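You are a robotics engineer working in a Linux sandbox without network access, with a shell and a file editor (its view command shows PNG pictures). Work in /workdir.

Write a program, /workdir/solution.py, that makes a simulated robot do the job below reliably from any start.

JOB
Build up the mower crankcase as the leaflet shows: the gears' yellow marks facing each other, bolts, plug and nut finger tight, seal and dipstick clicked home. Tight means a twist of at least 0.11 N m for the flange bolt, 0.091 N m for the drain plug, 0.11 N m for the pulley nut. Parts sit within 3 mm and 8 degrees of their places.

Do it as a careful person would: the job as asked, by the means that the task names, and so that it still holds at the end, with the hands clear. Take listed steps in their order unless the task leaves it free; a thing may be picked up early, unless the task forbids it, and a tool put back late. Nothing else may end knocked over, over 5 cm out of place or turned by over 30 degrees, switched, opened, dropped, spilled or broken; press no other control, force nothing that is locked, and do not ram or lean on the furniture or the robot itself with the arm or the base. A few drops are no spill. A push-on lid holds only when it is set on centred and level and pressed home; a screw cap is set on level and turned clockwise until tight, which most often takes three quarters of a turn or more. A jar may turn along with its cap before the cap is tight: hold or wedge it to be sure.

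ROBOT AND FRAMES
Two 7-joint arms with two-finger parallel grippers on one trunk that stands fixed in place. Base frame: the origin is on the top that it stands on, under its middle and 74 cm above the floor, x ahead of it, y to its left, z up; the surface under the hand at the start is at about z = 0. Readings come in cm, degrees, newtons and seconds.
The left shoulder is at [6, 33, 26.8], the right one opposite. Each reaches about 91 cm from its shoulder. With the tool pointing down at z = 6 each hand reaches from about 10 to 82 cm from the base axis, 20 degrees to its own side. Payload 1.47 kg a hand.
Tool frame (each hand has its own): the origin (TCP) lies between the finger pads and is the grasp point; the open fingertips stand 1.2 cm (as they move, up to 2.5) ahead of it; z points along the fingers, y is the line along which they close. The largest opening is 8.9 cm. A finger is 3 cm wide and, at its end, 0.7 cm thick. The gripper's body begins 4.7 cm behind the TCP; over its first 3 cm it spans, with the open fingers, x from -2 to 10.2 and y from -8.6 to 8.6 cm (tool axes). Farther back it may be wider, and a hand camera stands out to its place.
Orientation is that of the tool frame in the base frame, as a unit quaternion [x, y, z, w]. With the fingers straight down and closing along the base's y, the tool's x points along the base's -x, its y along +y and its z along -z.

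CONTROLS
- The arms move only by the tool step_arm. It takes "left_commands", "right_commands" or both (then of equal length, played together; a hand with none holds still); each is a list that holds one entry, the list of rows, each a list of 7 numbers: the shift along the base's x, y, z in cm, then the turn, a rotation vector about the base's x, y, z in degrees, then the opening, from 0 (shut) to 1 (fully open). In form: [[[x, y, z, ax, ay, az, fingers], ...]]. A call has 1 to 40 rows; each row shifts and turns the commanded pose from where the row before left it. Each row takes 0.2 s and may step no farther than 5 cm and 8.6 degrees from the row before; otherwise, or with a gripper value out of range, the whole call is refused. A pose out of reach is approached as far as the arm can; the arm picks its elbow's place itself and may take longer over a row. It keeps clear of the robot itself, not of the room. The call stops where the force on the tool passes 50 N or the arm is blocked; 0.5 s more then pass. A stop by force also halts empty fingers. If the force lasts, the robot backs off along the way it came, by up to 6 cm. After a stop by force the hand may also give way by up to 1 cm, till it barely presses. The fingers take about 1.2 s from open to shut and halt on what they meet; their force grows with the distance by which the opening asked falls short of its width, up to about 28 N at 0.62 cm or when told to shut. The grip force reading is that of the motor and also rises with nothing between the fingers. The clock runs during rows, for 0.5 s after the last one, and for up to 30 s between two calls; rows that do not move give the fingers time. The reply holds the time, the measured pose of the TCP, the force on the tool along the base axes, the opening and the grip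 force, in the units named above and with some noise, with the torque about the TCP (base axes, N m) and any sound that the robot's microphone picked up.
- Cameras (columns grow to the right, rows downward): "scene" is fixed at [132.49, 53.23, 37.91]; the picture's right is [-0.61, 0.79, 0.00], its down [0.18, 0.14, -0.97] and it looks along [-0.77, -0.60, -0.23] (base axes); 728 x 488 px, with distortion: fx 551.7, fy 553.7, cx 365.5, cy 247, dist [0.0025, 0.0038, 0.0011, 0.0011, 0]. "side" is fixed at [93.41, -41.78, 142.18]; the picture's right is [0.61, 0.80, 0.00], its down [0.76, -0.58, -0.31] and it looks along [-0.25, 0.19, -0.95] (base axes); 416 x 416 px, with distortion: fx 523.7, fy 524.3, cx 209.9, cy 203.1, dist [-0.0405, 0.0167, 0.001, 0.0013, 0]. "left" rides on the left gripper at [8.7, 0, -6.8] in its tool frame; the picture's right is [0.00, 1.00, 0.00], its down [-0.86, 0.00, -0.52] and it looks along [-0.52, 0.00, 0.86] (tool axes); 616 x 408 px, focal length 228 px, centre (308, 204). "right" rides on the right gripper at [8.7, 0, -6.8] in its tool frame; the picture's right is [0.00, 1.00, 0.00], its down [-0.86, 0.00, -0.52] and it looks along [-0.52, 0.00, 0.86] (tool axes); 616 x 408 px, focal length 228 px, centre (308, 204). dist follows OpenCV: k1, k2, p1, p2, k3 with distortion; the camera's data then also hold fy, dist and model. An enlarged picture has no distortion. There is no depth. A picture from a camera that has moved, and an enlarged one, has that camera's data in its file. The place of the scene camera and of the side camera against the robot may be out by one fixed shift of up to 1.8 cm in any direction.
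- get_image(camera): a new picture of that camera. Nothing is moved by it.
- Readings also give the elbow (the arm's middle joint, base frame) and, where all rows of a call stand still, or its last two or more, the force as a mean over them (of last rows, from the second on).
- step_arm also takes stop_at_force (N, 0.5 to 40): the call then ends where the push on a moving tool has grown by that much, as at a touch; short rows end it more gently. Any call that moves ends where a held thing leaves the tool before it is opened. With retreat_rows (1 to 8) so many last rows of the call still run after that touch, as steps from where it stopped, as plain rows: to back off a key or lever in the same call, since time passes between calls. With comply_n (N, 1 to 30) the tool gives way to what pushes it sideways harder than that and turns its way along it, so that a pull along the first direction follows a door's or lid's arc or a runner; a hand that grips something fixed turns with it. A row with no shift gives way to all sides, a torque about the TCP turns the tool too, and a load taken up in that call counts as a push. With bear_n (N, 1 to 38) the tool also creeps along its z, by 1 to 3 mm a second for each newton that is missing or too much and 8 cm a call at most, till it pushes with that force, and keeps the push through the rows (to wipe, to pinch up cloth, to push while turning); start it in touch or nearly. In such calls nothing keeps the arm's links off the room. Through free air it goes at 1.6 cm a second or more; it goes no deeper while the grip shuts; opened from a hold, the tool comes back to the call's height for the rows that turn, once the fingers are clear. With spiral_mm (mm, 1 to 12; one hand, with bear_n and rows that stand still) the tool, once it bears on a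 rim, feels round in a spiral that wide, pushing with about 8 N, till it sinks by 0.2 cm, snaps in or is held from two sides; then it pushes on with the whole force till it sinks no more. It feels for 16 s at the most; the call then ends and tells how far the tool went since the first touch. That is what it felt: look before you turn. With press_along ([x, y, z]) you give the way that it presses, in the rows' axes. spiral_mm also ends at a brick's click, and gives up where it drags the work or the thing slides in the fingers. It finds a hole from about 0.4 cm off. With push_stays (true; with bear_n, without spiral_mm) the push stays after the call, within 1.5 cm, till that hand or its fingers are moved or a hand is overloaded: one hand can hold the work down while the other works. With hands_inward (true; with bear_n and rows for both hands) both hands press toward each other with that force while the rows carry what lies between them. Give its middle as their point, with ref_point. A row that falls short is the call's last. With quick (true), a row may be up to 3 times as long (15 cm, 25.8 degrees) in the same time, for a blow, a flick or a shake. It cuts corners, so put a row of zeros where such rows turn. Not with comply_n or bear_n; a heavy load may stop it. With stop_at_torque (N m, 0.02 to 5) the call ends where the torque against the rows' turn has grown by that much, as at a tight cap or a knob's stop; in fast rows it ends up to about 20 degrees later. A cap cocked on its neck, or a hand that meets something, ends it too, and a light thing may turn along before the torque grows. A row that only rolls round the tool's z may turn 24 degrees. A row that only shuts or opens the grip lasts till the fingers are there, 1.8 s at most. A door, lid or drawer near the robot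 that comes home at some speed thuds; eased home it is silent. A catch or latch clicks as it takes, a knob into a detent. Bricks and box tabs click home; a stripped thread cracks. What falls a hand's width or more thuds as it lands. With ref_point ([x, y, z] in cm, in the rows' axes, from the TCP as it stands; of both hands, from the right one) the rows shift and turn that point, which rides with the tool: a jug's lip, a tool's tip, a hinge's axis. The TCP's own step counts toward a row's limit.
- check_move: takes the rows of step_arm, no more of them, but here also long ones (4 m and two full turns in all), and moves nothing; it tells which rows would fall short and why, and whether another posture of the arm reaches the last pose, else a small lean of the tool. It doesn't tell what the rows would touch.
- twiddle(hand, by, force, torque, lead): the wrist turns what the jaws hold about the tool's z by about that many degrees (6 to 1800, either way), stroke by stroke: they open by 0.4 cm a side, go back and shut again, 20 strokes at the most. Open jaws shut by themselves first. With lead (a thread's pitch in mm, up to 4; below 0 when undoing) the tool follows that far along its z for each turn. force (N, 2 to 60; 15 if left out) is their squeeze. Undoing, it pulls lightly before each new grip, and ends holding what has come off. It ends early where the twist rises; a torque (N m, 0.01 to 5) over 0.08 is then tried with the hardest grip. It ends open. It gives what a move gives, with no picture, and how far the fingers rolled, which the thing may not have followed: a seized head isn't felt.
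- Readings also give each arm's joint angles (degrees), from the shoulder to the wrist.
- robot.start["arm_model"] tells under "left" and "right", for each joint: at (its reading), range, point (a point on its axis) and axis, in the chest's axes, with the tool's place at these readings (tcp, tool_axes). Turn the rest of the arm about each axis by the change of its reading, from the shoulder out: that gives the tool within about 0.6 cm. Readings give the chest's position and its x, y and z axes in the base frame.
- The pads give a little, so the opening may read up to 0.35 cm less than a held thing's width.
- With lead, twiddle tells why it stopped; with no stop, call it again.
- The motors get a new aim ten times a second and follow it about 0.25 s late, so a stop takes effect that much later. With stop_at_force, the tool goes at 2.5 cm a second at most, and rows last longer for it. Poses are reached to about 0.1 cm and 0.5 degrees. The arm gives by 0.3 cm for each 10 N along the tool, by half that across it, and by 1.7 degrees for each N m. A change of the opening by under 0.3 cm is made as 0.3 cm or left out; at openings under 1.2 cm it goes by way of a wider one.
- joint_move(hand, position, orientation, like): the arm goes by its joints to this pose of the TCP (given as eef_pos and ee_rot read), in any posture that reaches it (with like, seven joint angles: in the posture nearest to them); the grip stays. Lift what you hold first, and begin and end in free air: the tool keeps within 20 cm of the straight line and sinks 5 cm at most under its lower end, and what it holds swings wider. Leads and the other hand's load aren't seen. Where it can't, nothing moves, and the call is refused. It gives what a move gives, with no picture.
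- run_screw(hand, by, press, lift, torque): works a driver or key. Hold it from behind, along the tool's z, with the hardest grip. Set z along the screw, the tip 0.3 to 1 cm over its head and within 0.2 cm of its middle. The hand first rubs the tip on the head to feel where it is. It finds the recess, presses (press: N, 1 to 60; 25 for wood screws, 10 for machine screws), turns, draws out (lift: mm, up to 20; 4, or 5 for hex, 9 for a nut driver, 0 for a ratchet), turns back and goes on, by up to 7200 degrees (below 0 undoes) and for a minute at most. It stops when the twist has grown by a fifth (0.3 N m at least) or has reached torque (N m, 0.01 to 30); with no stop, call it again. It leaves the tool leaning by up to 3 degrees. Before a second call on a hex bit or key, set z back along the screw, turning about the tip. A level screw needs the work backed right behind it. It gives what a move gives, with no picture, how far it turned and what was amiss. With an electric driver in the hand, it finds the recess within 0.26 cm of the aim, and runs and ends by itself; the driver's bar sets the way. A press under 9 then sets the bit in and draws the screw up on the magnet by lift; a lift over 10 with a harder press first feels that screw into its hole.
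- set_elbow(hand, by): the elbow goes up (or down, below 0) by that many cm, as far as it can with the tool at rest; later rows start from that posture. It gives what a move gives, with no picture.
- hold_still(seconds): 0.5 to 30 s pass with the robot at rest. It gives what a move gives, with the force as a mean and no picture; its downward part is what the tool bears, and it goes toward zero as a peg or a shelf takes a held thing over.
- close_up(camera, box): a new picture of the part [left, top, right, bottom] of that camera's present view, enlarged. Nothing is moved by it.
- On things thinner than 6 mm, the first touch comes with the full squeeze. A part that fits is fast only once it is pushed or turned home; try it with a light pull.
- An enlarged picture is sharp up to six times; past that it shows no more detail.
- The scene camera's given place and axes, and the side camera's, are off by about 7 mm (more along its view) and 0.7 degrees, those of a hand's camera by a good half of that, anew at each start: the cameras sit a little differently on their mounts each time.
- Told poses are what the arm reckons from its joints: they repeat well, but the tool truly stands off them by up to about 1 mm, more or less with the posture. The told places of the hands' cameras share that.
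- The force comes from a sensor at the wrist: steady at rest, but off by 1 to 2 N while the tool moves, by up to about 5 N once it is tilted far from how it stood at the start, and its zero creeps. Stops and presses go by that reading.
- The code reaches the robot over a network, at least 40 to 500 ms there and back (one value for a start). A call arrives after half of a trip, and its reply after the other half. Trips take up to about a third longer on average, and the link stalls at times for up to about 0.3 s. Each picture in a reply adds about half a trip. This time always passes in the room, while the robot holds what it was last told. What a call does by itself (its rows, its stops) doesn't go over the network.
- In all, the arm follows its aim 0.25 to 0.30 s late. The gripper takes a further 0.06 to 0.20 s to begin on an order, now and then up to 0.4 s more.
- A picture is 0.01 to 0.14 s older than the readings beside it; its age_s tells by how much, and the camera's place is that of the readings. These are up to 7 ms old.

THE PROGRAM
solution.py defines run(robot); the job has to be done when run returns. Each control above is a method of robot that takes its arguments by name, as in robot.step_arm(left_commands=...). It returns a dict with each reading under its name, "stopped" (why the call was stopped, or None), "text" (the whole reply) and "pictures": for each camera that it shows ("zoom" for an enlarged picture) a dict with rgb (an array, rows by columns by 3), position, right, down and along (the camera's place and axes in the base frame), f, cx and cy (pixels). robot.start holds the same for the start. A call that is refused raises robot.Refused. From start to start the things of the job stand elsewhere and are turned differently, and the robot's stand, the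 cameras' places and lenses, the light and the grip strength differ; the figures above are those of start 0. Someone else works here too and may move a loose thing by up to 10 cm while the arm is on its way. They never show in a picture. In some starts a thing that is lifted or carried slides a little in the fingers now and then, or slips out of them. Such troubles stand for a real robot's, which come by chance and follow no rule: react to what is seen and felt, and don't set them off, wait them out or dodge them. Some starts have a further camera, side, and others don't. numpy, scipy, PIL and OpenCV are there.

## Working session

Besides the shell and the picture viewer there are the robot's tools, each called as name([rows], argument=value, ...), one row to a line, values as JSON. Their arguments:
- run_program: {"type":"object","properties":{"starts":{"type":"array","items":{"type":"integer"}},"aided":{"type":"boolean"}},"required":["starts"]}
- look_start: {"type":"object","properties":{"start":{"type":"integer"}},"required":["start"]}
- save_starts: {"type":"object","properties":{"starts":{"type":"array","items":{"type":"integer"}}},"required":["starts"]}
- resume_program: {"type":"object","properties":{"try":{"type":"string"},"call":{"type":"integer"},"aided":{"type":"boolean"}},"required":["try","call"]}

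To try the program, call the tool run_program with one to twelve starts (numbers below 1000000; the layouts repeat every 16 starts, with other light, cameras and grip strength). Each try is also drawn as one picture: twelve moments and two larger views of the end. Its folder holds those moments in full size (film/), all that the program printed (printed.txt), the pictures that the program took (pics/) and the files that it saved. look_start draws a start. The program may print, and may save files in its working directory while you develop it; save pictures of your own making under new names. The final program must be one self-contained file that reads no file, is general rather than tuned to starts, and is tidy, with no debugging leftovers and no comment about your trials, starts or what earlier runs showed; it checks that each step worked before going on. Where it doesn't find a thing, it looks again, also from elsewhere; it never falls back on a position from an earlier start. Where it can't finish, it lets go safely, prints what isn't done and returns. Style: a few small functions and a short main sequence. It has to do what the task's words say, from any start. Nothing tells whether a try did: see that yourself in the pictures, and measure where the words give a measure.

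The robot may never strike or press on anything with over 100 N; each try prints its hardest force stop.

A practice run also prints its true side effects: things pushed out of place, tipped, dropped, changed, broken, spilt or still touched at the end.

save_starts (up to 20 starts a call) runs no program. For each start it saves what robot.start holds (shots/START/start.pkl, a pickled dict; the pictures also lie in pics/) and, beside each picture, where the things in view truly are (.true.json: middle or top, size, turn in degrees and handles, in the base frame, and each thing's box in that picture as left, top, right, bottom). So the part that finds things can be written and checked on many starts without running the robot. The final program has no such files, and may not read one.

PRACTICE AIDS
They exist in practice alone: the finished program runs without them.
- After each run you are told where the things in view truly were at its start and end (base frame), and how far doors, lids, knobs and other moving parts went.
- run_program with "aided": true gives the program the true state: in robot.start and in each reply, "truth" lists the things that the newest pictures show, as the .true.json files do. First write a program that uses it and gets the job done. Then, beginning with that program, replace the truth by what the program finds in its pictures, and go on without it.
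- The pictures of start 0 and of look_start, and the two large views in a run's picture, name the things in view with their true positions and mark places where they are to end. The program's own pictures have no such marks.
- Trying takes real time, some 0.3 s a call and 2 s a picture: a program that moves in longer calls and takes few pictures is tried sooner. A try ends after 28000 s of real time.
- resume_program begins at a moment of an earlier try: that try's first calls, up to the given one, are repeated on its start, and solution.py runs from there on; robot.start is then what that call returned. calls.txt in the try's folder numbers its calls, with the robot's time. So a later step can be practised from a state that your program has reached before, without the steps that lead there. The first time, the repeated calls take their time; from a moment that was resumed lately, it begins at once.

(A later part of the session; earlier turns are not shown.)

View /workdir/shots/0/pics/000_left.png

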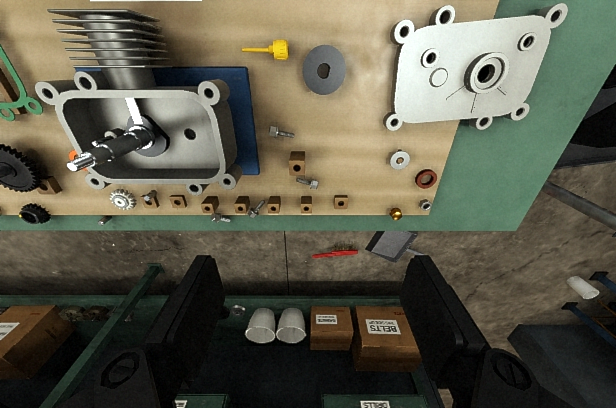

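View /workdir/shots/0/pics/000_scene.png

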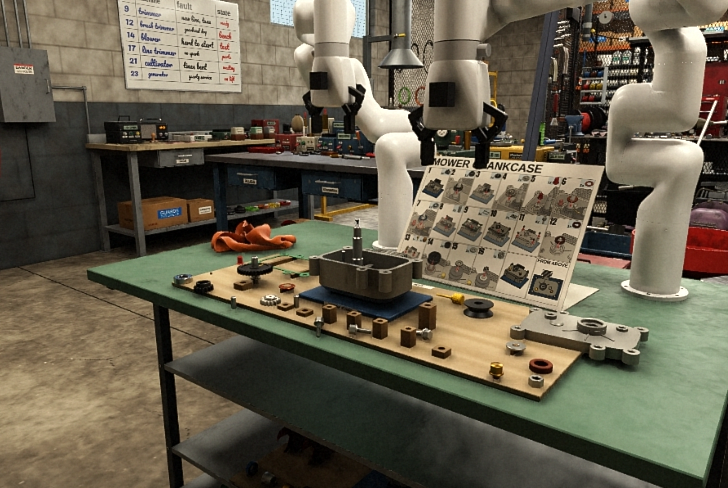

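```bash
cd /workdir; python3 -c "
import json,glob
for s in range(6,16):
    import os
    print('---',s, sorted(os.listdir(f'shots/{s}/pics'))[::3])
    th={}
    d=json.load(open(f'shots/{s}/pics/000_scene.true.json'))
    for x in d['things']: print('  ',x['name'].ljust(16),x['centre'],x['yaw'],x['tilt'],x['foot_top_z'])
" 
cat > solution.py <<'E'
import numpy as np, cv2
def run(robot):
    for i,b in enumerate([[395,150,605,310],[410,160,510,240],[500,160,600,240],[395,225,500,305],[490,225,595,305]]):
        r=robot.close_up(camera='scene',box=b)
        print(r['text'][:300], {k:(v if k!='rgb' else v.shape) for k,v in r['pictures']['zoom'].items()})
    r=robot.close_up(camera='left',box=[30,0,300,220])
    print({k:(v if k!='rgb' else v.shape) for k,v in r['pictures']['zoom'].items()})
    r=robot.close_up(camera='right',box=[380,0,616,100])
    r=robot.step_arm(left_commands=[[[0,0,0,0,0,0,1]]])
    print(r['text'], r['pictures'].keys())
    print(r.keys())
    print(r.get('truth'))
    print(dir(robot))
E
```

```text
--- 6 ['000_left.json', '000_right.json', '000_scene.json', '000_side.json']
   crank gear       [62.0, -24.5, 1.9] 90.0 0 [1.0, 2.8]
   camshaft         [59.0, -15.0, 4.2] 90.0 0 [1.2, 7.2]
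   governor gear    [64.4, -4.2, 1.7] 8.0 0 [1.0, 2.4]
   governor spool   [51.1, -14.2, 1.9] 149.0 0 [1.0, 2.8]
   thrust washer    [54.5, -6.5, 2.0] 90.0 0 [1.9, 2.1]
   crank bearing    [54.0, -23.5, 1.6] 90.0 0 [1.0, 2.2]
   dowel pin        [66.3, -24.2, 1.2] -5.0 0 [0.0, 2.4]
   dowel pin        [66.5, -9.3, 1.2] -100.0 0 [0.0, 2.4]
   case gasket      [41.5, -17.5, 2.1] 90.0 0 [2.0, 2.2]
   sump cover       [36.7, 46.5, 2.5] -79.0 5 [-0.1, 5.0]
   drive pulley     [59.0, 31.8, 2.0] 30.0 0 [1.0, 3.0]
   pulley washer    [54.5, 43.0, 2.1] 90.0 0 [1.9, 2.2]
   flange bolt      [49.1, 26.6, 1.7] -63.0 78 [0.3, 3.1]
   flange bolt      [60.3, 19.4, 1.7] -137.0 78 [0.3, 3.1]
   flange bolt      [64.4, 15.1, 1.7] -107.0 78 [0.3, 3.1]
   flange bolt      [67.4, 25.7, 0.9] -3.0 71 [-0.6, 2.5]
--- 7 ['000_left.json', '000_right.json', '000_scene.json', '000_side.json']
   crank gear       [63.1, -29.7, 1.9] -166.0 0 [1.0, 2.8]
   camshaft         [59.0, -15.0, 4.2] 90.0 0 [1.2, 7.2]
   governor gear    [61.1, -4.5, 1.7] 15.0 0 [1.0, 2.4]
   governor spool   [52.5, -13.8, 1.9] -15.0 0 [1.0, 2.8]
   thrust washer    [54.5, -6.5, 2.0] 90.0 0 [1.9, 2.1]
   crank bearing    [63.3, -23.0, 1.6] -21.0 0 [1.0, 2.2]
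   dowel pin        [66.1, 28.5, 1.2] -82.0 0 [0.0, 2.4]
   dowel pin        [65.2, 0.2, 2.2] -138.0 0 [1.0, 3.4]
   case gasket      [41.5, -17.5, 2.1] 90.0 0 [2.0, 2.2]
   sump cover       [35.6, 42.3, 2.6] 6.0 0 [1.0, 4.1]
   drive pulley     [55.3, 35.0, 2.0] 90.0 0 [1.0, 3.0]
   pulley washer    [54.5, 43.0, 2.1] 90.0 0 [1.9, 2.2]
   flange bolt      [62.9, 15.7, 1.7] -45.0 78 [0.1, 3.3]
   flange bolt      [63.8, 6.6, 2.1] -2.0 104 [0.6, 3.6]
   flange bolt      [51.7, 26.2, 1.7] 131.0 78 [0.3, 3.1]
   flange bolt      [62.3, 28.5, 3.1] 90.0 0 [1.2, 4.9]
--- 8 ['000_left.json', '000_right.json', '000_scene.json', '000_side.json']
   crank gear       [62.6, -38.7, 1.9] 30.0 0 [1.0, 2.8]
   camshaft         [59.0, -25.0, 4.2] 90.0 0 [1.2, 7.2]
   governor gear    [62.0, -16.5, 1.7] 90.0 0 [1.0, 2.4]
   governor spool   [52.4, -28.4, 1.9] -11.0 0 [1.0, 2.8]
   thrust washer    [54.5, -16.5, 2.0] 90.0 0 [1.9, 2.1]
   crank bearing    [54.0, -33.5, 1.6] 90.0 0 [1.0, 2.2]
   dowel pin        [64.8, -8.9, 2.2] -167.0 0 [1.0, 3.4]
   dowel pin        [66.8, -4.3, 0.5] -89.0 90 [-0.2, 1.2]
   case gasket      [41.5, -27.5, 2.1] 90.0 0 [2.0, 2.2]
   sump cover       [33.8, 32.9, 2.6] 165.0 0 [1.0, 4.1]
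   drive pulley     [54.7, 22.3, 2.0] -80.0 0 [1.0, 3.0]
   pulley washer    [54.5, 33.0, 2.1] 90.0 0 [1.9, 2.2]
   flange bolt      [59.9, -3.1, 1.7] 118.0 78 [0.1, 3.3]
   flange bolt      [64.2, 14.9, 1.7] -24.0 77 [0.4, 3.0]
   flange bolt      [45.9, 13.2, 1.7] -112.0 78 [0.3, 3.1]
   flange bolt      [62.3, 18.5, 3.1] 90.0 0 [1.2, 4.9]
--- 9 ['000_left.json', '000_right.json', '000_scene.json', '000_side.json']
   crank gear       [62.0, -44.5, 1.9] 90.0 0 [1.0, 2.8]
   camshaft         [59.0, -35.0, 4.2] 90.0 0 [1.2, 7.2]
   governor gear    [61.4, -23.1, 1.7] 15.0 0 [1.0, 2.4]
   governor spool   [60.9, -49.2, 1.9] 145.0 0 [1.0, 2.8]
   thrust washer    [54.5, -26.5, 2.0] 90.0 0 [1.9, 2.1]
   crank bearing    [54.1, -49.9, 1.6] 104.0 0 [1.0, 2.2]
   dowel pin        [65.1, -37.7, 2.2] 34.0 0 [1.0, 3.4]
   dowel pin        [66.4, -8.8, 1.2] -40.0 0 [0.0, 2.4]
   case gasket      [41.5, -37.5, 2.1] 90.0 0 [2.0, 2.2]
   sump cover       [41.5, 17.4, 2.5] 90.0 0 [1.0, 4.1]
   drive pulley     [44.8, 32.6, 1.6] 116.0 14 [-0.2, 3.5]
   pulley washer    [54.5, 23.0, 2.1] 90.0 0 [1.9, 2.2]
   flange bolt      [50.0, 5.4, 1.7] 52.0 78 [0.3, 3.1]
   flange bolt      [62.0, -10.6, 1.7] 124.0 78 [0.3, 3.1]
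   flange bolt      [60.3, 1.8, 1.7] 35.0 78 [0.3, 3.1]
   flange bolt      [67.6, -2.8, 0.7] 59.0 78 [-0.9, 2.3]
--- 10 ['000_left.json', '000_right.json', '000_scene.json', '000_side.json']
   crank gear       [63.4, -26.3, 1.9] 77.0 0 [1.0, 2.8]
   camshaft         [59.0, -15.0, 4.2] 90.0 0 [1.2, 7.2]
   governor gear    [62.0, -6.5, 1.7] 90.0 0 [1.0, 2.4]
   governor spool   [59.3, -21.3, 1.9] 168.0 0 [1.0, 2.8]
   thrust washer    [54.5, -6.5, 2.0] 90.0 0 [1.9, 2.1]
   crank bearing    [54.0, -23.5, 1.6] 90.0 0 [1.0, 2.2]
   dowel pin        [64.2, 1.2, 2.2] 80.0 0 [1.0, 3.4]
   dowel pin        [66.1, -6.1, 1.2] -167.0 0 [0.0, 2.4]
   case gasket      [41.5, -17.5, 2.1] 90.0 0 [2.0, 2.2]
   sump cover       [41.5, 37.4, 2.6] 90.0 0 [1.0, 4.1]
   drive pulley     [64.7, 46.3, 2.0] -103.0 0 [1.0, 3.0]
   pulley washer    [54.5, 43.0, 2.1] 90.0 0 [1.9, 2.2]
   flange bolt      [47.7, 24.0, 1.7] 23.0 78 [0.3, 3.1]
   flange bolt      [63.2, 7.9, 1.7] 113.0 78 [0.3, 3.1]
   flange bolt      [58.9, 27.3, 1.7] 29.0 78 [0.4, 3.1]
   flange bolt      [66.7, 26.3, 0.7] 12.0 78 [-0.7, 2.1]
--- 11 ['000_left.json', '000_right.json', '000_scene.json', '000_side.json']
   crank gear       [63.5, -37.7, 1.9] -174.0 0 [1.0, 2.8]
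   camshaft         [63.9, -25.8, 4.0] 120.0 0 [1.0, 7.0]
   governor gear    [63.3, -13.4, 1.7] -100.0 0 [1.0, 2.4]
   governor spool   [46.1, -13.9, 1.9] 128.0 0 [1.0, 2.8]
   thrust washer    [54.5, -16.5, 2.0] 90.0 0 [1.9, 2.1]
   crank bearing    [54.2, -39.0, 1.6] -114.0 0 [1.0, 2.2]
   dowel pin        [62.3, -9.0, 2.2] 90.0 0 [1.0, 3.4]
   dowel pin        [66.7, 0.3, 0.5] -88.0 90 [-0.2, 1.2]
   case gasket      [41.5, -27.5, 2.1] 90.0 0 [2.0, 2.2]
   sump cover       [41.5, 27.3, 2.6] 90.0 0 [1.0, 4.1]
   drive pulley     [54.3, 24.2, 2.0] -126.0 0 [1.0, 3.0]
   pulley washer    [54.5, 33.0, 2.1] 90.0 0 [1.9, 2.2]
   flange bolt      [58.7, 17.7, 1.7] 135.0 78 [0.3, 3.1]
   flange bolt      [60.7, -2.3, 1.7] 163.0 78 [0.3, 3.1]
   flange bolt      [43.5, 13.9, 1.7] -131.0 78 [0.3, 3.1]
   flange bolt      [62.3, 18.5, 3.1] 90.0 0 [1.2, 4.9]
--- 12 ['000_left.json', '000_right.json', '000_scene.json', '000_side.json']
   crank gear       [63.7, -22.2, 1.9] 85.0 0 [1.0, 2.8]
   camshaft         [59.0, -15.0, 4.2] 90.0 0 [1.2, 7.2]
   governor gear    [62.0, -6.5, 1.7] 90.0 0 [1.0, 2.4]
   governor spool   [61.2, -29.1, 1.9] 142.0 0 [1.0, 2.8]
   thrust washer    [54.5, -6.5, 2.0] 90.0 0 [1.9, 2.1]
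   crank bearing    [54.0, -27.9, 1.6] 122.0 0 [1.0, 2.2]
   dowel pin        [66.1, -10.9, 1.2] 75.0 0 [0.0, 2.4]
   dowel pin        [66.1, -0.6, 1.2] 36.0 0 [0.0, 2.4]
   case gasket      [41.5, -17.5, 2.1] 90.0 0 [2.0, 2.2]
   sump cover       [39.8, 39.2, 2.6] 64.0 0 [1.0, 4.1]
   drive pulley     [55.3, 35.0, 2.0] 90.0 0 [1.0, 3.0]
   pulley washer    [54.5, 43.0, 2.1] 90.0 0 [1.9, 2.2]
   flange bolt      [60.1, 8.6, 1.7] -120.0 78 [0.3, 3.1]
   flange bolt      [61.9, 19.9, 1.7] -29.0 78 [0.3, 3.1]
   flange bolt      [47.1, 23.7, 1.7] 46.0 78 [0.3, 3.1]
   flange bolt      [66.2, 18.1, 1.2] -13.0 109 [-0.3, 2.6]
--- 13 ['000_left.json', '000_right.json', '000_scene.json', '000_side.json']
   crank gear       [54.4, -35.0, 1.9] -47.0 0 [1.0, 2.8]
   camshaft         [64.3, -20.2, 4.0] -70.0 0 [1.0, 7.0]
   governor gear    [62.0, -11.5, 1.7] 90.0 0 [1.0, 2.4]
   governor spool   [54.8, -17.6, 1.9] 93.0 0 [1.0, 2.8]
   thrust washer    [54.5, -11.5, 2.0] 90.0 0 [1.9, 2.1]
   crank bearing    [63.5, -29.3, 1.6] 145.0 0 [1.0, 2.2]
   dowel pin        [60.4, -37.3, 0.5] 165.0 90 [-0.1, 1.1]
   dowel pin        [66.4, 13.4, 1.2] -20.0 0 [0.0, 2.4]
   case gasket      [41.5, -22.5, 2.1] 90.0 0 [2.0, 2.2]
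   sump cover       [41.5, 32.3, 2.6] 90.0 0 [1.0, 4.1]
   drive pulley     [55.3, 30.0, 2.0] 90.0 0 [1.0, 3.0]
   pulley washer    [54.5, 38.0, 2.1] 90.0 0 [1.9, 2.2]
   flange bolt      [42.6, 19.3, 1.7] 88.0 78 [0.3, 3.1]
   flange bolt      [60.0, 12.0, 1.7] 78.0 78 [0.3, 3.1]
   flange bolt      [58.6, 19.9, 1.7] 57.0 78 [0.5, 3.0]
   flange bolt      [62.3, 23.5, 3.1] 90.0 0 [1.2, 4.9]
--- 14 ['000_left.json', '000_right.json', '000_scene.json', '000_side.json']
   crank gear       [61.0, -46.5, 1.9] 159.0 0 [1.0, 2.8]
   camshaft         [59.0, -35.0, 4.2] 90.0 0 [1.2, 7.2]
   governor gear    [62.0, -26.5, 1.7] 90.0 0 [1.0, 2.4]
   governor spool   [52.2, -47.8, 1.9] 180.0 0 [1.0, 2.8]
   thrust washer    [54.5, -26.5, 2.0] 90.0 0 [1.9, 2.1]
   crank bearing    [54.0, -43.5, 1.6] 90.0 0 [1.0, 2.2]
   dowel pin        [66.7, -15.5, 0.5] -88.0 90 [-0.1, 1.1]
   dowel pin        [59.5, -20.0, 2.2] -76.0 0 [1.0, 3.4]
   case gasket      [41.5, -37.5, 2.1] 90.0 0 [2.0, 2.2]
   sump cover       [41.5, 17.4, 2.6] 90.0 0 [1.0, 4.1]
   drive pulley     [58.4, 32.3, 1.7] 41.0 16 [-0.3, 3.7]
   pulley washer    [54.5, 23.0, 2.1] 90.0 0 [1.9, 2.2]
   flange bolt      [60.7, 1.1, 1.7] 93.0 78 [0.3, 3.1]
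   flange bolt      [59.5, -11.1, 1.7] 101.0 78 [0.3, 3.1]
   flange bolt      [64.1, 5.3, 1.7] 85.0 78 [0.3, 3.1]
   flange bolt      [67.6, -3.1, 0.7] -4.0 78 [-0.7, 2.1]
--- 15 ['000_left.json', '000_right.json', '000_scene.json', '000_side.json']
   crank gear       [64.3, -44.2, 1.9] 37.0 0 [1.0, 2.8]
   camshaft         [59.0, -35.0, 4.2] 90.0 0 [1.2, 7.2]
   governor gear    [62.0, -26.5, 1.7] 90.0 0 [1.0, 2.4]
   governor spool   [47.2, -50.2, 1.9] 161.0 0 [1.0, 2.8]
   thrust washer    [54.5, -26.5, 2.0] 90.0 0 [1.9, 2.1]
   crank bearing    [52.8, -47.2, 1.6] -54.0 0 [1.0, 2.2]
   dowel pin        [66.4, -32.6, 1.2] 59.0 0 [0.0, 2.4]
   dowel pin        [66.7, -10.6, 0.5] 94.0 90 [-0.1, 1.1]
   case gasket      [41.5, -37.5, 2.1] 90.0 0 [2.0, 2.2]
   sump cover       [40.0, 23.8, 2.6] -68.0 0 [1.0, 4.1]
   drive pulley     [55.3, 15.0, 2.0] 90.0 0 [1.0, 3.0]
   pulley washer    [54.5, 23.0, 2.1] 90.0 0 [1.9, 2.2]
   flange bolt      [63.3, -6.1, 1.7] -19.0 78 [0.3, 3.1]
   flange bolt      [41.1, 5.3, 1.7] -125.0 78 [0.3, 3.1]
   flange bolt      [54.8, 4.7, 1.7] 54.0 78 [0.3, 3.1]
   flange bolt      [57.5, 8.6, 1.7] -168.0 78 [0.3, 3.1]
```

run_program(starts=[0], aided=true)

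```text
start 0: the program ran to its end; ended at 3 s after 8 calls; force stops 0; side effects: none; picture: runs/002_start0/film.png
truly, at the start (base frame, cm): crank gear middle [64.8, -40.5, 1.9], turned -107.0 degrees; camshaft middle [55.0, -35.6, 4.0], turned 12.0 degrees; governor gear middle [61.9, -23.5, 1.7], turned 67.0 degrees; governor spool middle [46.5, -50.9, 1.9], turned 157.0 degrees; thrust washer middle [54.5, -26.5, 2.0], turned 90.0 degrees; crank bearing middle [63.8, -49.0, 1.6], turned 28.0 degrees; dowel pin middle [60.6, -17.8, 2.2], turned -38.0 degrees; dowel pin middle [66.4, -29.0, 1.2], turned -76.0 degrees; case gasket middle [41.5, -37.5, 2.1], turned 90.0 degrees; sump cover middle [42.9, 28.9, 2.6], turned -85.0 degrees; drive pulley middle [42.5, 10.8, 2.0], turned -102.0 degrees; pulley washer middle [54.5, 23.0, 2.1], turned 90.0 degrees; flange bolt middle [66.0, -7.2, 1.3], turned 35.0 degrees; flange bolt middle [63.5, -0.2, 1.7], turned 92.0 degrees; flange bolt middle [50.4, 4.9, 1.7], turned 30.0 degrees; flange bolt middle [58.5, 8.6, 1.7], turned -57.0 degrees
truly, at the end (base frame, cm): crank gear middle [64.8, -40.5, 1.9], turned -107.0 degrees; camshaft middle [55.0, -35.6, 4.0], turned 12.0 degrees; governor gear middle [61.9, -23.5, 1.7], turned 67.0 degrees; governor spool middle [46.5, -50.9, 1.9], turned 157.0 degrees; thrust washer middle [54.5, -26.5, 2.0], turned 90.0 degrees; crank bearing middle [63.8, -49.0, 1.6], turned 28.0 degrees; dowel pin middle [60.6, -17.8, 2.2], turned -38.0 degrees; dowel pin middle [66.4, -29.0, 1.2], turned -76.0 degrees; case gasket middle [41.5, -37.5, 2.1], turned 90.0 degrees; sump cover middle [42.9, 28.9, 2.6], turned -85.0 degrees; drive pulley middle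 [42.5, 10.8, 2.0], turned -102.0 degrees; pulley washer middle [54.5, 23.0, 2.1], turned 90.0 degrees; flange bolt middle [66.0, -7.2, 1.3], turned 35.0 degrees; flange bolt middle [63.5, -0.2, 1.7], turned 92.0 degrees; flange bolt middle [50.4, 4.9, 1.7], turned 30.0 degrees; flange bolt middle [58.5, 8.6, 1.7], turned -57.0 degrees
 'yaw': -107.0, 'tilt': 0, 'foot_top_z': [1.0, 2.8]}, {'name': 'camshaft', 'centre': [55.0, -35.6, 4.0], 'size': [7.6, 7.6, 6.0], 'yaw': 12.0, 'tilt': 0, 'foot_top_z': [1.0, 7.0]}, {'name': 'governor gear', 'centre': [61.9, -23.5, 1.7], 'size': [3.9, 3.9, 1.4], 'yaw': 67.0, 'tilt': 0, 'foot_top_z': [1.0, 2.4]}, {'name': 'governor spool', 'centre': [46.5, -50.9, 1.9], 'size': [1.8, 1.8, 1.8], 'yaw': 157.0, 'tilt': 0, 'foot_top_z': [1.0, 2.8]}, {'name': 'thrust washer', 'centre': [54.5, -26.5, 2.0], 'size': [3.4, 3.4, 0.2], 'yaw': 90.0, 'tilt': 0, 'foot_top_z': [1.9, 2.1]}, {'name': 'crank bearing', 'centre': [63.8, -49.0, 1.6], 'size': [4.0, 4.0, 1.2], 'yaw': 28.0, 'tilt': 0, 'foot_top_z': [1.0, 2.2]}, {'name': 'dowel pin', 'centre': [60.6, -17.8, 2.2], 'size': [1.0, 1.0, 2.4], 'yaw': -38.0, 'tilt': 0, 'foot_top_z': [1.0, 3.4]}, {'name': 'dowel pin', 'centre': [66.4, -29.0, 1.2], 'size': [1.0, 1.0, 2.4], 'yaw': -76.0, 'tilt': 0, 'foot_top_z': [0.0, 2.4]}, {'name': 'case gasket', 'centre': [41.5, -37.5, 2.1], 'size': [19.2, 14.3, 0.2], 'yaw': 90.0, 'tilt': 0, 'foot_top_z': [2.0, 2.2]}, {'name': 'sump cover', 'centre': [42.9, 28.9, 2.6], 'size': [19.2, 14.3, 3.1], 'yaw': -85.0, 'tilt': 0, 'foot_top_z': [1.0, 4.1]}, {'name': 'drive pulley', 'centre': [42.5, 10.8, 2.0], 'size': [5.4, 5.4, 2.0], 'yaw': -102.0, 'tilt': 0, 'foot_top_z': [1.0, 3.0]}, {'name': 'pulley washer', 'centre': [54.5, 23.0, 2.1], 'size': [3.0, 3.0, 0.3], 'yaw': 90.0, 'tilt':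 0, 'foot_top_z': [1.9, 2.2]}, {'name': 'flange bolt', 'centre': [66.0, -7.2, 1.3], 'size': [1.8, 1.8, 3.7], 'yaw': 35.0, 'tilt': 55, 'foot_top_z': [-0.5, 3.1]}, {'name': 'flange bolt', 'centre': [63.5, -0.2, 1.7], 'size': [1.8, 1.8, 3.7], 'yaw': 92.0, 'tilt': 78, 'foot_top_z': [0.3, 3.1]}, {'name': 'flange bolt', 'centre': [50.4, 4.9, 1.7], 'size': [1.8, 1.8, 3.7], 'yaw': 30.0, 'tilt': 78, 'foot_top_z': [0.3, 3.1]}, {'name': 'flange bolt', 'centre': [58.5, 8.6, 1.7], 'size': [1.8, 1.8, 3.7], 'yaw': -57.0, 'tilt': 78, 'foot_top_z': [0.3, 3.1]}]
['Refused', '__class__', '__copy__', '__deepcopy__', '__delattr__', '__dict__', '__dir__', '__doc__', '__eq__', '__firstlineno__', '__format__', '__ge__', '__getattr__', '__getattribute__', '__getstate__', '__gt__', '__hash__', '__init__', '__init_subclass__', '__le__', '__lt__', '__module__', '__ne__', '__new__', '__reduce__', '__reduce_ex__', '__repr__', '__setattr__', '__sizeof__', '__static_attributes__', '__str__', '__subclasshook__', '__weakref__', '_answer', '_n', 'start']
```

```bash
cd /workdir; ls -R runs/002_start0; head -c 5000 runs/002_start0/printed.txt; cat runs/002_start0/calls.txt
```

```text
runs/002_start0:
calls.txt
film
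film.png
pics
printed.txt
solution.py

runs/002_start0/film:
00_0s.png
01_0s.png
02_0s.png
03_0s.png
04_0s.png
05_0s.png
06_3s.png
07_3s.png
08_3s.png
09_3s.png
10_3s.png
11_3s.png

runs/002_start0/pics:
000_left.json
000_left.png
000_right.json
000_right.png
000_scene.json
000_scene.png
000_side.json
000_side.png
001_zoom.json
001_zoom.png
002_zoom.json
002_zoom.png
003_zoom.json
003_zoom.png
004_zoom.json
004_zoom.png
005_zoom.json
005_zoom.png
006_zoom.json
006_zoom.png
007_zoom.json
007_zoom.png
3.04 times; it has an f, cx and cy of its own {'position': array([132.49,  53.23,  37.91]), 'right': array([-0.6128,  0.7903,  0.    ]), 'down': array([ 0.1842,  0.1428, -0.9725]), 'along': array([-0.7685, -0.5959, -0.2331]), 'f': 1679.4, 'cx': -44.7, 'cy': 294.3, 'age_s': 0.019, 'rgb': (485, 728, 3)}
6.09 times; it has an f, cx and cy of its own {'position': array([132.49,  53.23,  37.91]), 'right': array([-0.6128,  0.7903,  0.    ]), 'down': array([ 0.1842,  0.1428, -0.9725]), 'along': array([-0.7685, -0.5959, -0.2331]), 'f': 3360.5, 'cx': -211.1, 'cy': 527.9, 'age_s': 0.04, 'rgb': (485, 728, 3)}
6.09 times; it has an f, cx and cy of its own {'position': array([132.49,  53.23,  37.91]), 'right': array([-0.6128,  0.7903,  0.    ]), 'down': array([ 0.1842,  0.1428, -0.9725]), 'along': array([-0.7685, -0.5959, -0.2331]), 'f': 3360.5, 'cx': -758.3, 'cy': 527.9, 'age_s': 0.038, 'rgb': (485, 728, 3)}
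6.09 times; it has an f, cx and cy of its own {'position': array([132.49,  53.23,  37.91]), 'right': array([-0.6128,  0.7903,  0.    ]), 'down': array([ 0.1842,  0.1428, -0.9725]), 'along': array([-0.7685, -0.5959, -0.2331]), 'f': 3360.5, 'cx': -135.1, 'cy': 133.5, 'age_s': 0.025, 'rgb': (485, 728, 3)}
6.09 times; it has an f, cx and cy of its own {'position': array([132.49,  53.23,  37.91]), 'right': array([-0.6128,  0.7903,  0.    ]), 'down': array([ 0.1842,  0.1428, -0.9725]), 'along': array([-0.7685, -0.5959, -0.2331]), 'f': 3357.1, 'cx': -711.5, 'cy': 133.9, 'age_s': 0.026, 'rgb': (485, 728, 3)}
{'position': array([42.17,  8.97, 36.18]), 'right': array([-1.0e-04,  1.0e+00,  1.1e-03]), 'down': array([ 8.56e-01, -4.00e-04,  5.17e-01]), 'along': array([ 0.517,  0.001, -0.856]), 'f': 422.1, 'cx': 571.2, 'cy': 378.3, 'age_s': 0.048, 'rgb': (408, 616, 3)}
time_s: 3.1
left_eef_pos: [50.74, 9.06, 29.33]
left_ee_rot: [-0.001, 1.0, 0.0, 0.0]
left_ft_force: [0.0, -0.1, 0.0]
left_mean force: [0.02, -0.05, 0.03]
left_ft_torque: [0.01, 0.0, 0.0]
left_finger_gap: 8.88
left_gripper_force: 0.0
left_joint angles: [5.5, 6.0, 24.0, 99.6, -2.5, 74.9, -149.9]
left_elbow: [13.61, 30.11, 55.39]
right_eef_pos: [34.63, -30.66, 33.38]
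right_ee_rot: [0.0, 1.0, 0.0, -0.001]
right_ft_force: [0.1, 0.0, 0.1]
right_mean force: [0.05, 0.01, 0.04]
right_ft_torque: [0.0, 0.01, 0.0]
right_finger_gap: 8.88
right_gripper_force: 0.1
right_joint angles: [70.9, -56.0, -38.3, 129.7, -31.2, 98.2, -137.9]
right_elbow: [1.9, -54.78, 46.61]
left joints allow a turn about the tool's z of: [20.0, -320.0]
chest position: [0.0, -0.0, 26.79]
chest axes: [[1.0, 0.0, 0.0], [0.0, 1.0, 0.0], [0.0, 0.0, 1.0]] dict_keys([])
dict_keys(['stopped', 'text', 'time_s', 'left_eef_pos', 'left_ee_rot', 'left_ft_force', 'left_mean force', 'left_ft_torque', 'left_finger_gap', 'left_gripper_force', 'left_joint angles', 'left_elbow', 'right_eef_pos', 'right_ee_rot', 'right_ft_force', 'right_mean force', 'right_ft_torque', 'right_finger_gap', 'right_gripper_force', 'right_joint angles', 'right_elbow', "left joints allow a turn about the tool's z of", 'chest position', 'chest axes', 'truth', 'pictures'])
[{'name': 'crank gear', 'centre': [64.8, -40.5, 1.9], 'size': [4.0, 4.0, 1.8], 'yaw': -107.0, 'tilt': 0, 'foot_top_z': [1.0, 2.8]}, {'name': 'camshaft', 'centre': [55.0, -35.6, 4.0], 'size': [7.6, 7.6, 6.0], 'yaw': 12.0, 'tilt': 0, 'foot_top_z': [1.0, 7.0]}, {'name': 'governor gear', 'centre': [61.9, -23.5, 1.7], 'size': [3.9, 3.9, 1.4], 'yaw': 67.0, 'tilt': 0, 'foot_top_z': [1.0, 2.4]}, {'name': 'governor spool', 'centre': [46.5, -50.9, 1.9], 'size': [1.8, 1.8, 1.8], 'yaw': 157.0, 'tilt': 0, 'foot_top_z': [1.0, 2.8]}, {'name': 'thrust washer', 'centre': [54.5, -26.5, 2.0], 'size': [3.4, 3.4, 0.2], 'yaw': 90.0, 'tilt': 0, 'foot_top_z': [1.9, 2.1]}, {'name': 'crank bearing', 'centre': [63.8, -49.0, 1.6], 'size': [4.0, 4.0, 1.2], 'yaw': 28.0, 'tilt': 0, 'foot_top_z': [1.0, 2.2]}, {'name': 'dowel pin', 'centre': [60.6, -17.8, 2.2], 'size': [1.0, 1.0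, 2.4], 'yaw': -38.0, 'tilt': 0, 'foot_top_z': [1.0, 3.4]}, {'name': 'dowel pin', 'centre': [66.4, -29.0, 1.2], 'size': [1.0, 1.0, 2.4], 'yaw': -76.0, 'tilt': 0, 'foot_top_z': [0.0, 2.4]}, {'name': 'case gasket', 'centre': [41.5, -37.5, 2.1], 'size': [19.2, 14.3, 0.2], 'yaw': 90.0, 'tilt': 0, 'foot_top_z': [2.0, 2.2]}, {'name': 'sump cover', 'centre': [42.9, 28.9, 2.6], 'size': [19.2, 14.3, 3.1], 'yaw': -85.0, 'tilt': 0, 'foot_top_z': [1.0, 4.1]}, {'name': 'drive pulley', 'centre': [42.5, 10.8, 2.0], 'size': [5.4, 5.4, 2.0], 'yaw': -102.0, 'tilt': 0, 'foot_top_z': [1.0, 3.0]}, {'name': 'pulley washer', 'centre': [54.5, 23.0, 2.1], 'size': [3.0, 3.0, 0.3], 'yaw': 90.0, 'tilt': 0, 'foot_top_z': [1.9, 2.2]}, {'name': 'flange bolt', 'centre': [66.0, -7.2, 1.3], 'size': [1.8, 1.8, 3.7], 'yaw': 35.0, 'tilt': 55, 'foot_top_z': [-0.5, 3.1]}, {'name': 'flange bolt', 'centre': [63.5, -0.2, 1.7], 'size': [1.8, 1.8, 3.7], 'yaw': 92.0, 'tilt': 78, 'foot_top_z': [0.3, 3.1]}, {'name': 'flange bolt', 'centre': [50.4, 4.9, 1.7], 'size': [1.8, 1.8, 3.7], 'ya1 0.1 s close_up
2 0.5 s close_up
3 0.8 s close_up
4 1.1 s close_up
5 1.4 s close_up
6 1.7 s close_up
7 2.1 s close_up
8 3.1 s step_arm
```

View /workdir/runs/002_start0/pics/001_zoom.png

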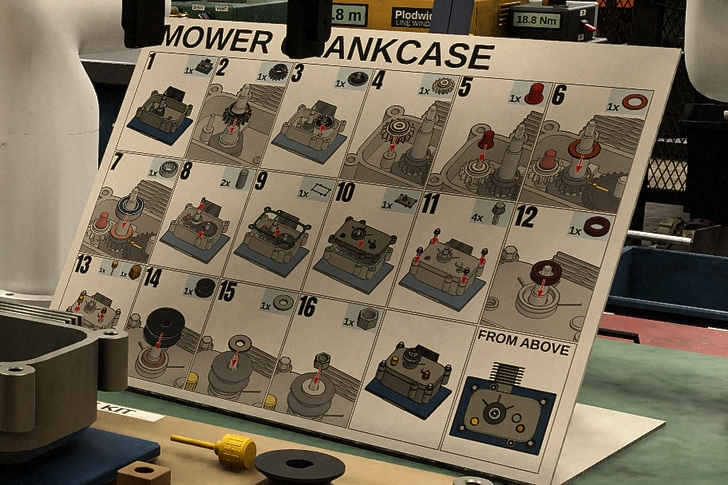

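View /workdir/runs/002_start0/pics/002_zoom.png

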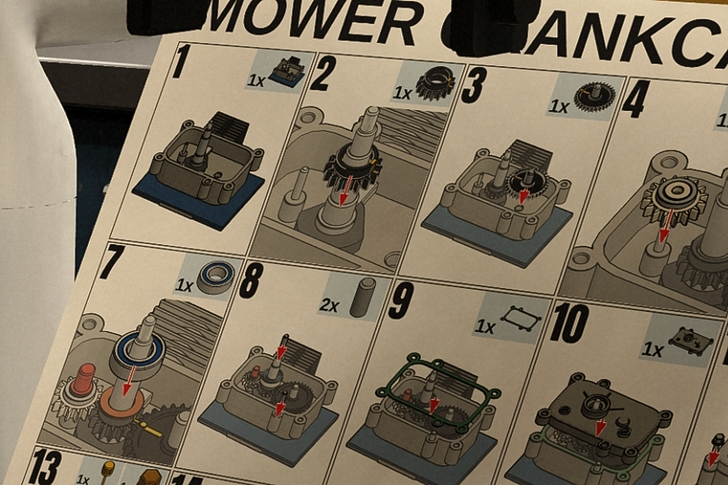

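View /workdir/runs/002_start0/pics/006_zoom.png

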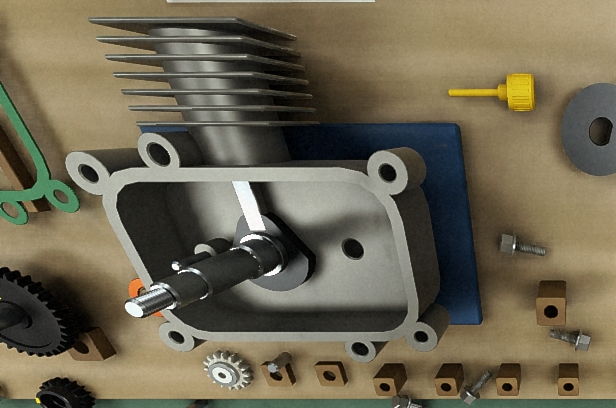

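View /workdir/runs/002_start0/film.png

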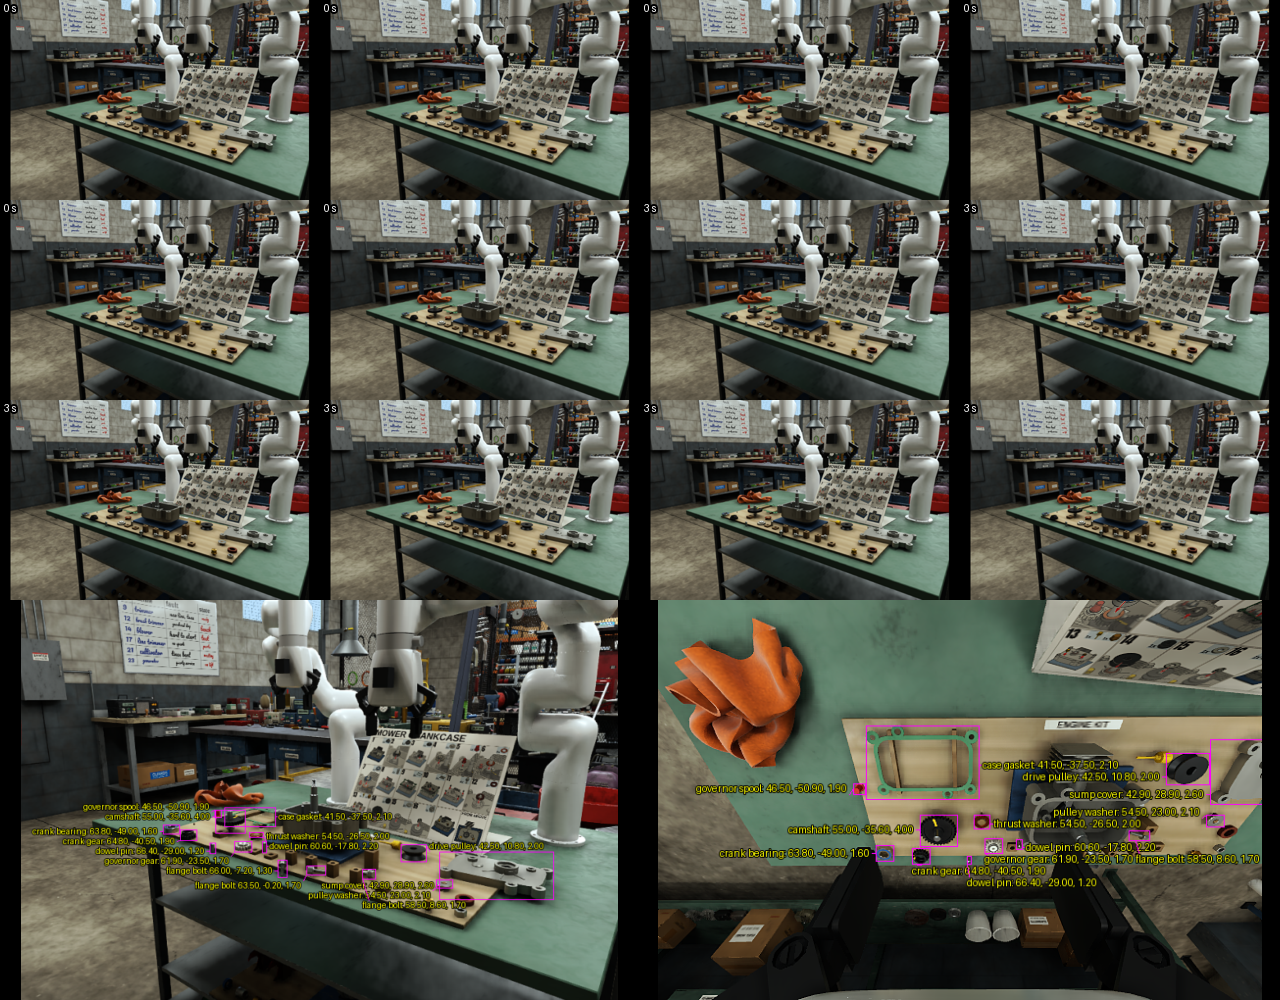

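```bash
cd /workdir; mkdir -p dev tmp; cat > dev/mont.py <<'E'
import sys, cv2, numpy as np
def montage(ims, cols, out, scale=1.0, labels=None):
    ims=[cv2.imread(i) if isinstance(i,str) else i for i in ims]
    ims=[cv2.resize(i,None,fx=scale,fy=scale,interpolation=cv2.INTER_AREA if scale<1 else cv2.INTER_CUBIC) for i in ims]
    h=max(i.shape[0] for i in ims); w=max(i.shape[1] for i in ims)
    rows=(len(ims)+cols-1)//cols
    M=np.zeros((rows*h,cols*w,3),np.uint8)
    for k,i in enumerate(ims):
        if i.ndim==2: i=cv2.cvtColor(i,cv2.COLOR_GRAY2BGR)
        M[k//cols*h:k//cols*h+i.shape[0],k%cols*w:k%cols*w+i.shape[1]]=i
        if labels: cv2.putText(M,str(labels[k]),(k%cols*w+4,k//cols*h+16),0,0.55,(0,255,255),2)
    cv2.imwrite(out,M)
if __name__=='__main__':
    out,cols,scale=sys.argv[1],int(sys.argv[2]),float(sys.argv[3])
    fs=sys.argv[4:]
    montage(fs,cols,out,scale,[f.split('/')[-1][:-4] for f in fs])
E
python3 -c "
import sys; sys.path.insert(0,'dev')
from mont import *
montage([f'shots/{s}/pics/000_scene.png' for s in range(0,16)],4,'tmp/m1.png',0.6,list(range(16)))
montage([f'shots/{s}/pics/000_left.png' for s in range(0,16)],4,'tmp/m2.png',0.7,list(range(16)))
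"
python3 -c "
import pickle
for s in range(16):
    d=pickle.load(open(f'shots/{s}/start.pkl','rb'))
    print(s,d['left_eef_pos'],d['left_ee_rot'],d['right_eef_pos'],d['right_ee_rot'],d['left_joint angles'],d['right_joint angles'],d['chest position'],d['pictures']['left']['f'],d['pictures']['right']['f'],d['pictures']['left']['rgb'].shape, d['pictures']['scene']['position'],d['pictures']['scene']['f'], d['arm_model']['left']['point'][0])
"
```

```text
0 [50.74, 9.08, 29.33] [-0.001, 1.0, 0.0, 0.0] [34.64, -30.65, 33.38] [0.0, 1.0, 0.0, -0.001] [5.5, 6.0, 24.0, 99.6, -2.5, 74.9, -149.9] [70.9, -56.0, -38.3, 129.7, -31.2, 98.2, -137.9] [0.0, -0.0, 26.79] 227.6 227.6 (408, 616, 3) [132.49  53.23  37.91] 551.7 [6.0, 33.0, 0.0]
1 [35.89, 15.74, 35.48] [0.0, 1.0, 0.0, 0.0] [37.34, -11.8, 32.07] [0.0, 1.0, 0.0, -0.001] [62.6, -28.7, -24.2, 120.3, -11.4, 86.3, -138.1] [55.1, -20.7, -17.5, 121.3, -6.2, 78.7, -140.2] [0.01, 0.01, 26.8] 227.6 227.6 (408, 616, 3) [94.7  87.69 55.53] 544.4 [6.0, 33.0, 0.0]
2 [37.19, 12.23, 33.64] [0.001, 1.0, -0.001, 0.001] [35.33, -16.86, 35.65] [0.0, 1.0, 0.0, 0.0] [61.0, -22.2, -22.1, 119.2, -8.2, 81.5, -138.5] [63.2, -31.2, -24.9, 121.4, -12.6, 87.5, -137.8] [-0.02, -0.0, 26.81] 227.6 227.6 (408, 616, 3) [114.86  68.99  54.76] 594.9 [6.0, 33.0, 0.0]
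3 [43.05, 17.04, 30.27] [0.0, 1.0, 0.0, 0.0] [35.0, -17.54, 35.57] [0.0, 1.0, 0.0, 0.0] [39.6, -15.2, -14.4, 119.9, -3.8, 74.9, -153.3] [62.5, -32.5, -24.6, 122.5, -13.0, 87.7, -138.0] [0.02, 0.01, 26.79] 227.6 227.6 (408, 616, 3) [108.56  74.6   51.04] 585.9 [6.0, 33.0, 0.0]
4 [36.05, 15.28, 31.53] [0.0, 1.0, 0.0, 0.001] [35.77, -16.03, 35.88] [0.001, 1.0, 0.0, 0.0] [61.5, -28.5, -24.3, 126.8, -11.6, 79.7, -138.1] [64.1, -29.6, -25.2, 120.0, -12.2, 87.2, -137.5] [-0.01, 0.01, 26.81] 227.6 227.6 (408, 616, 3) [92.1  88.13 56.59] 574.7 [6.0, 33.0, 0.0]
5 [38.62, 6.69, 35.2] [0.0, 1.0, 0.0, 0.0] [32.6, -21.77, 37.19] [0.0, 1.0, 0.0, 0.0] [39.9, -11.4, -0.9, 108.7, -0.2, 82.7, -140.9] [62.2, -41.2, -24.4, 124.3, -15.8, 94.1, -137.8] [0.0, -0.01, 26.79] 227.6 227.6 (408, 616, 3) [101.34  79.47  36.02] 641.0 [6.0, 33.0, 0.0]
6 [33.61, 20.08, 37.92] [-0.001, 1.0, 0.0, -0.001] [36.45, -14.4, 34.17] [0.001, 1.0, 0.0, 0.001] [60.3, -36.4, -22.9, 121.0, -13.3, 93.1, -139.2] [59.7, -25.9, -22.0, 121.1, -9.5, 83.1, -139.0] [0.01, 0.0, 26.81] 227.6 227.6 (408, 616, 3) [105.96  88.58  58.36] 589.4 [6.0, 33.0, 0.0]
7 [41.2, 20.97, 32.4] [0.001, 1.0, 0.001, -0.001] [36.54, -14.17, 31.66] [0.0, 1.0, 0.0, 0.001] [37.7, -21.7, -15.4, 121.8, -5.8, 79.3, -155.7] [62.4, -26.3, -24.6, 125.0, -10.9, 79.3, -137.8] [-0.0, 0.01, 26.8] 227.6 227.6 (408, 616, 3) [110.77  86.86  40.45] 578.6 [6.0, 33.0, 0.0]
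8 [37.63, 10.87, 34.16] [0.0, 1.0, 0.0, 0.001] [37.74, -26.83, 34.95] [-0.001, 1.0, 0.0, 0.001] [50.1, -18.5, -12.5, 116.5, -4.0, 81.5, -141.3] [73.3, -45.0, -39.9, 123.1, -27.1, 93.9, -139.3] [0.0, -0.01, 26.8] 227.6 227.6 (408, 616, 3) [109.12  72.73  57.51] 571.0 [6.0, 33.0, 0.0]
9 [38.39, 7.88, 32.8] [0.0, 1.0, 0.001, 0.0] [36.87, -27.92, 36.84] [-0.001, 1.0, 0.001, 0.0] [39.8, -13.4, -1.7, 114.6, -0.4, 78.9, -141.8] [74.5, -47.5, -38.8, 120.6, -27.8, 98.5, -138.6] [-0.01, 0.01, 26.78] 227.6 227.6 (408, 616, 3) [73.56 76.79 54.45] 551.6 [6.0, 33.0, 0.0]
10 [40.23, 22.86, 28.65] [-0.001, 1.0, -0.001, -0.001] [37.98, -9.44, 36.51] [-0.001, 1.0, 0.0, 0.0] [67.0, -32.7, -40.3, 129.3, -20.8, 77.6, -143.8] [44.8, -15.5, -7.1, 110.3, -1.9, 85.0, -141.9] [-0.0, 0.01, 26.8] 227.6 227.6 (408, 616, 3) [73.07 94.52 42.61] 562.6 [6.0, 33.0, 0.0]
11 [42.62, 18.03, 28.96] [0.0, 1.0, 0.0, 0.0] [35.89, -15.78, 37.29] [0.001, 1.0, 0.0, 0.0] [39.1, -16.7, -14.8, 123.3, -4.4, 72.9, -153.9] [62.2, -28.0, -23.5, 117.0, -10.8, 89.1, -138.5] [-0.0, 0.01, 26.81] 227.6 227.6 (408, 616, 3) [144.88  90.38  40.27] 655.0 [6.0, 33.0, 0.0]
12 [40.47, 22.5, 30.77] [0.0, 1.0, 0.0, 0.0] [54.99, -33.08, 30.77] [0.001, 1.0, 0.0, 0.0] [38.7, -24.5, -17.8, 126.4, -7.5, 77.2, -155.9] [105.1, -37.8, -81.3, 99.1, -37.3, 88.0, -152.3] [0.0, 0.0, 26.81] 227.6 227.6 (408, 616, 3) [109.41  84.46  47.1 ] 592.8 [6.0, 33.0, 0.0]
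13 [37.26, 12.07, 34.44] [0.0, 1.0, 0.0, 0.0] [37.07, -12.66, 38.05] [0.0, 1.0, 0.0, 0.001] [56.5, -21.0, -18.4, 117.6, -6.5, 82.5, -139.9] [57.0, -21.1, -18.5, 111.6, -6.6, 88.5, -140.2] [0.01, -0.0, 26.8] 227.6 227.6 (408, 616, 3) [90.43 81.19 50.29] 530.4 [6.0, 33.0, 0.0]
14 [31.76, 4.37, 38.61] [-0.001, 1.0, 0.001, 0.0] [41.36, -34.26, 30.92] [0.0, 1.0, 0.0, 0.0] [44.1, -16.9, 3.2, 108.2, 0.9, 88.7, -132.8] [60.8, -40.0, -45.9, 125.7, -27.6, 85.2, -155.1] [0.01, 0.03, 26.8] 227.6 227.6 (408, 616, 3) [ 91.72 -83.95  47.69] 528.3 [6.0, 33.0, 0.0]
15 [46.23, 2.31, 32.83] [-0.001, 1.0, 0.0, 0.001] [36.98, -27.81, 33.16] [0.0, 1.0, 0.001, 0.0] [26.6, 5.4, 11.5, 94.2, -1.1, 80.5, -141.8] [71.4, -47.9, -39.8, 127.3, -28.3, 92.6, -139.3] [-0.0, 0.01, 26.81] 227.6 227.6 (408, 616, 3) [108.95  71.86  41.33] 583.2 [6.0, 33.0, 0.0]
```

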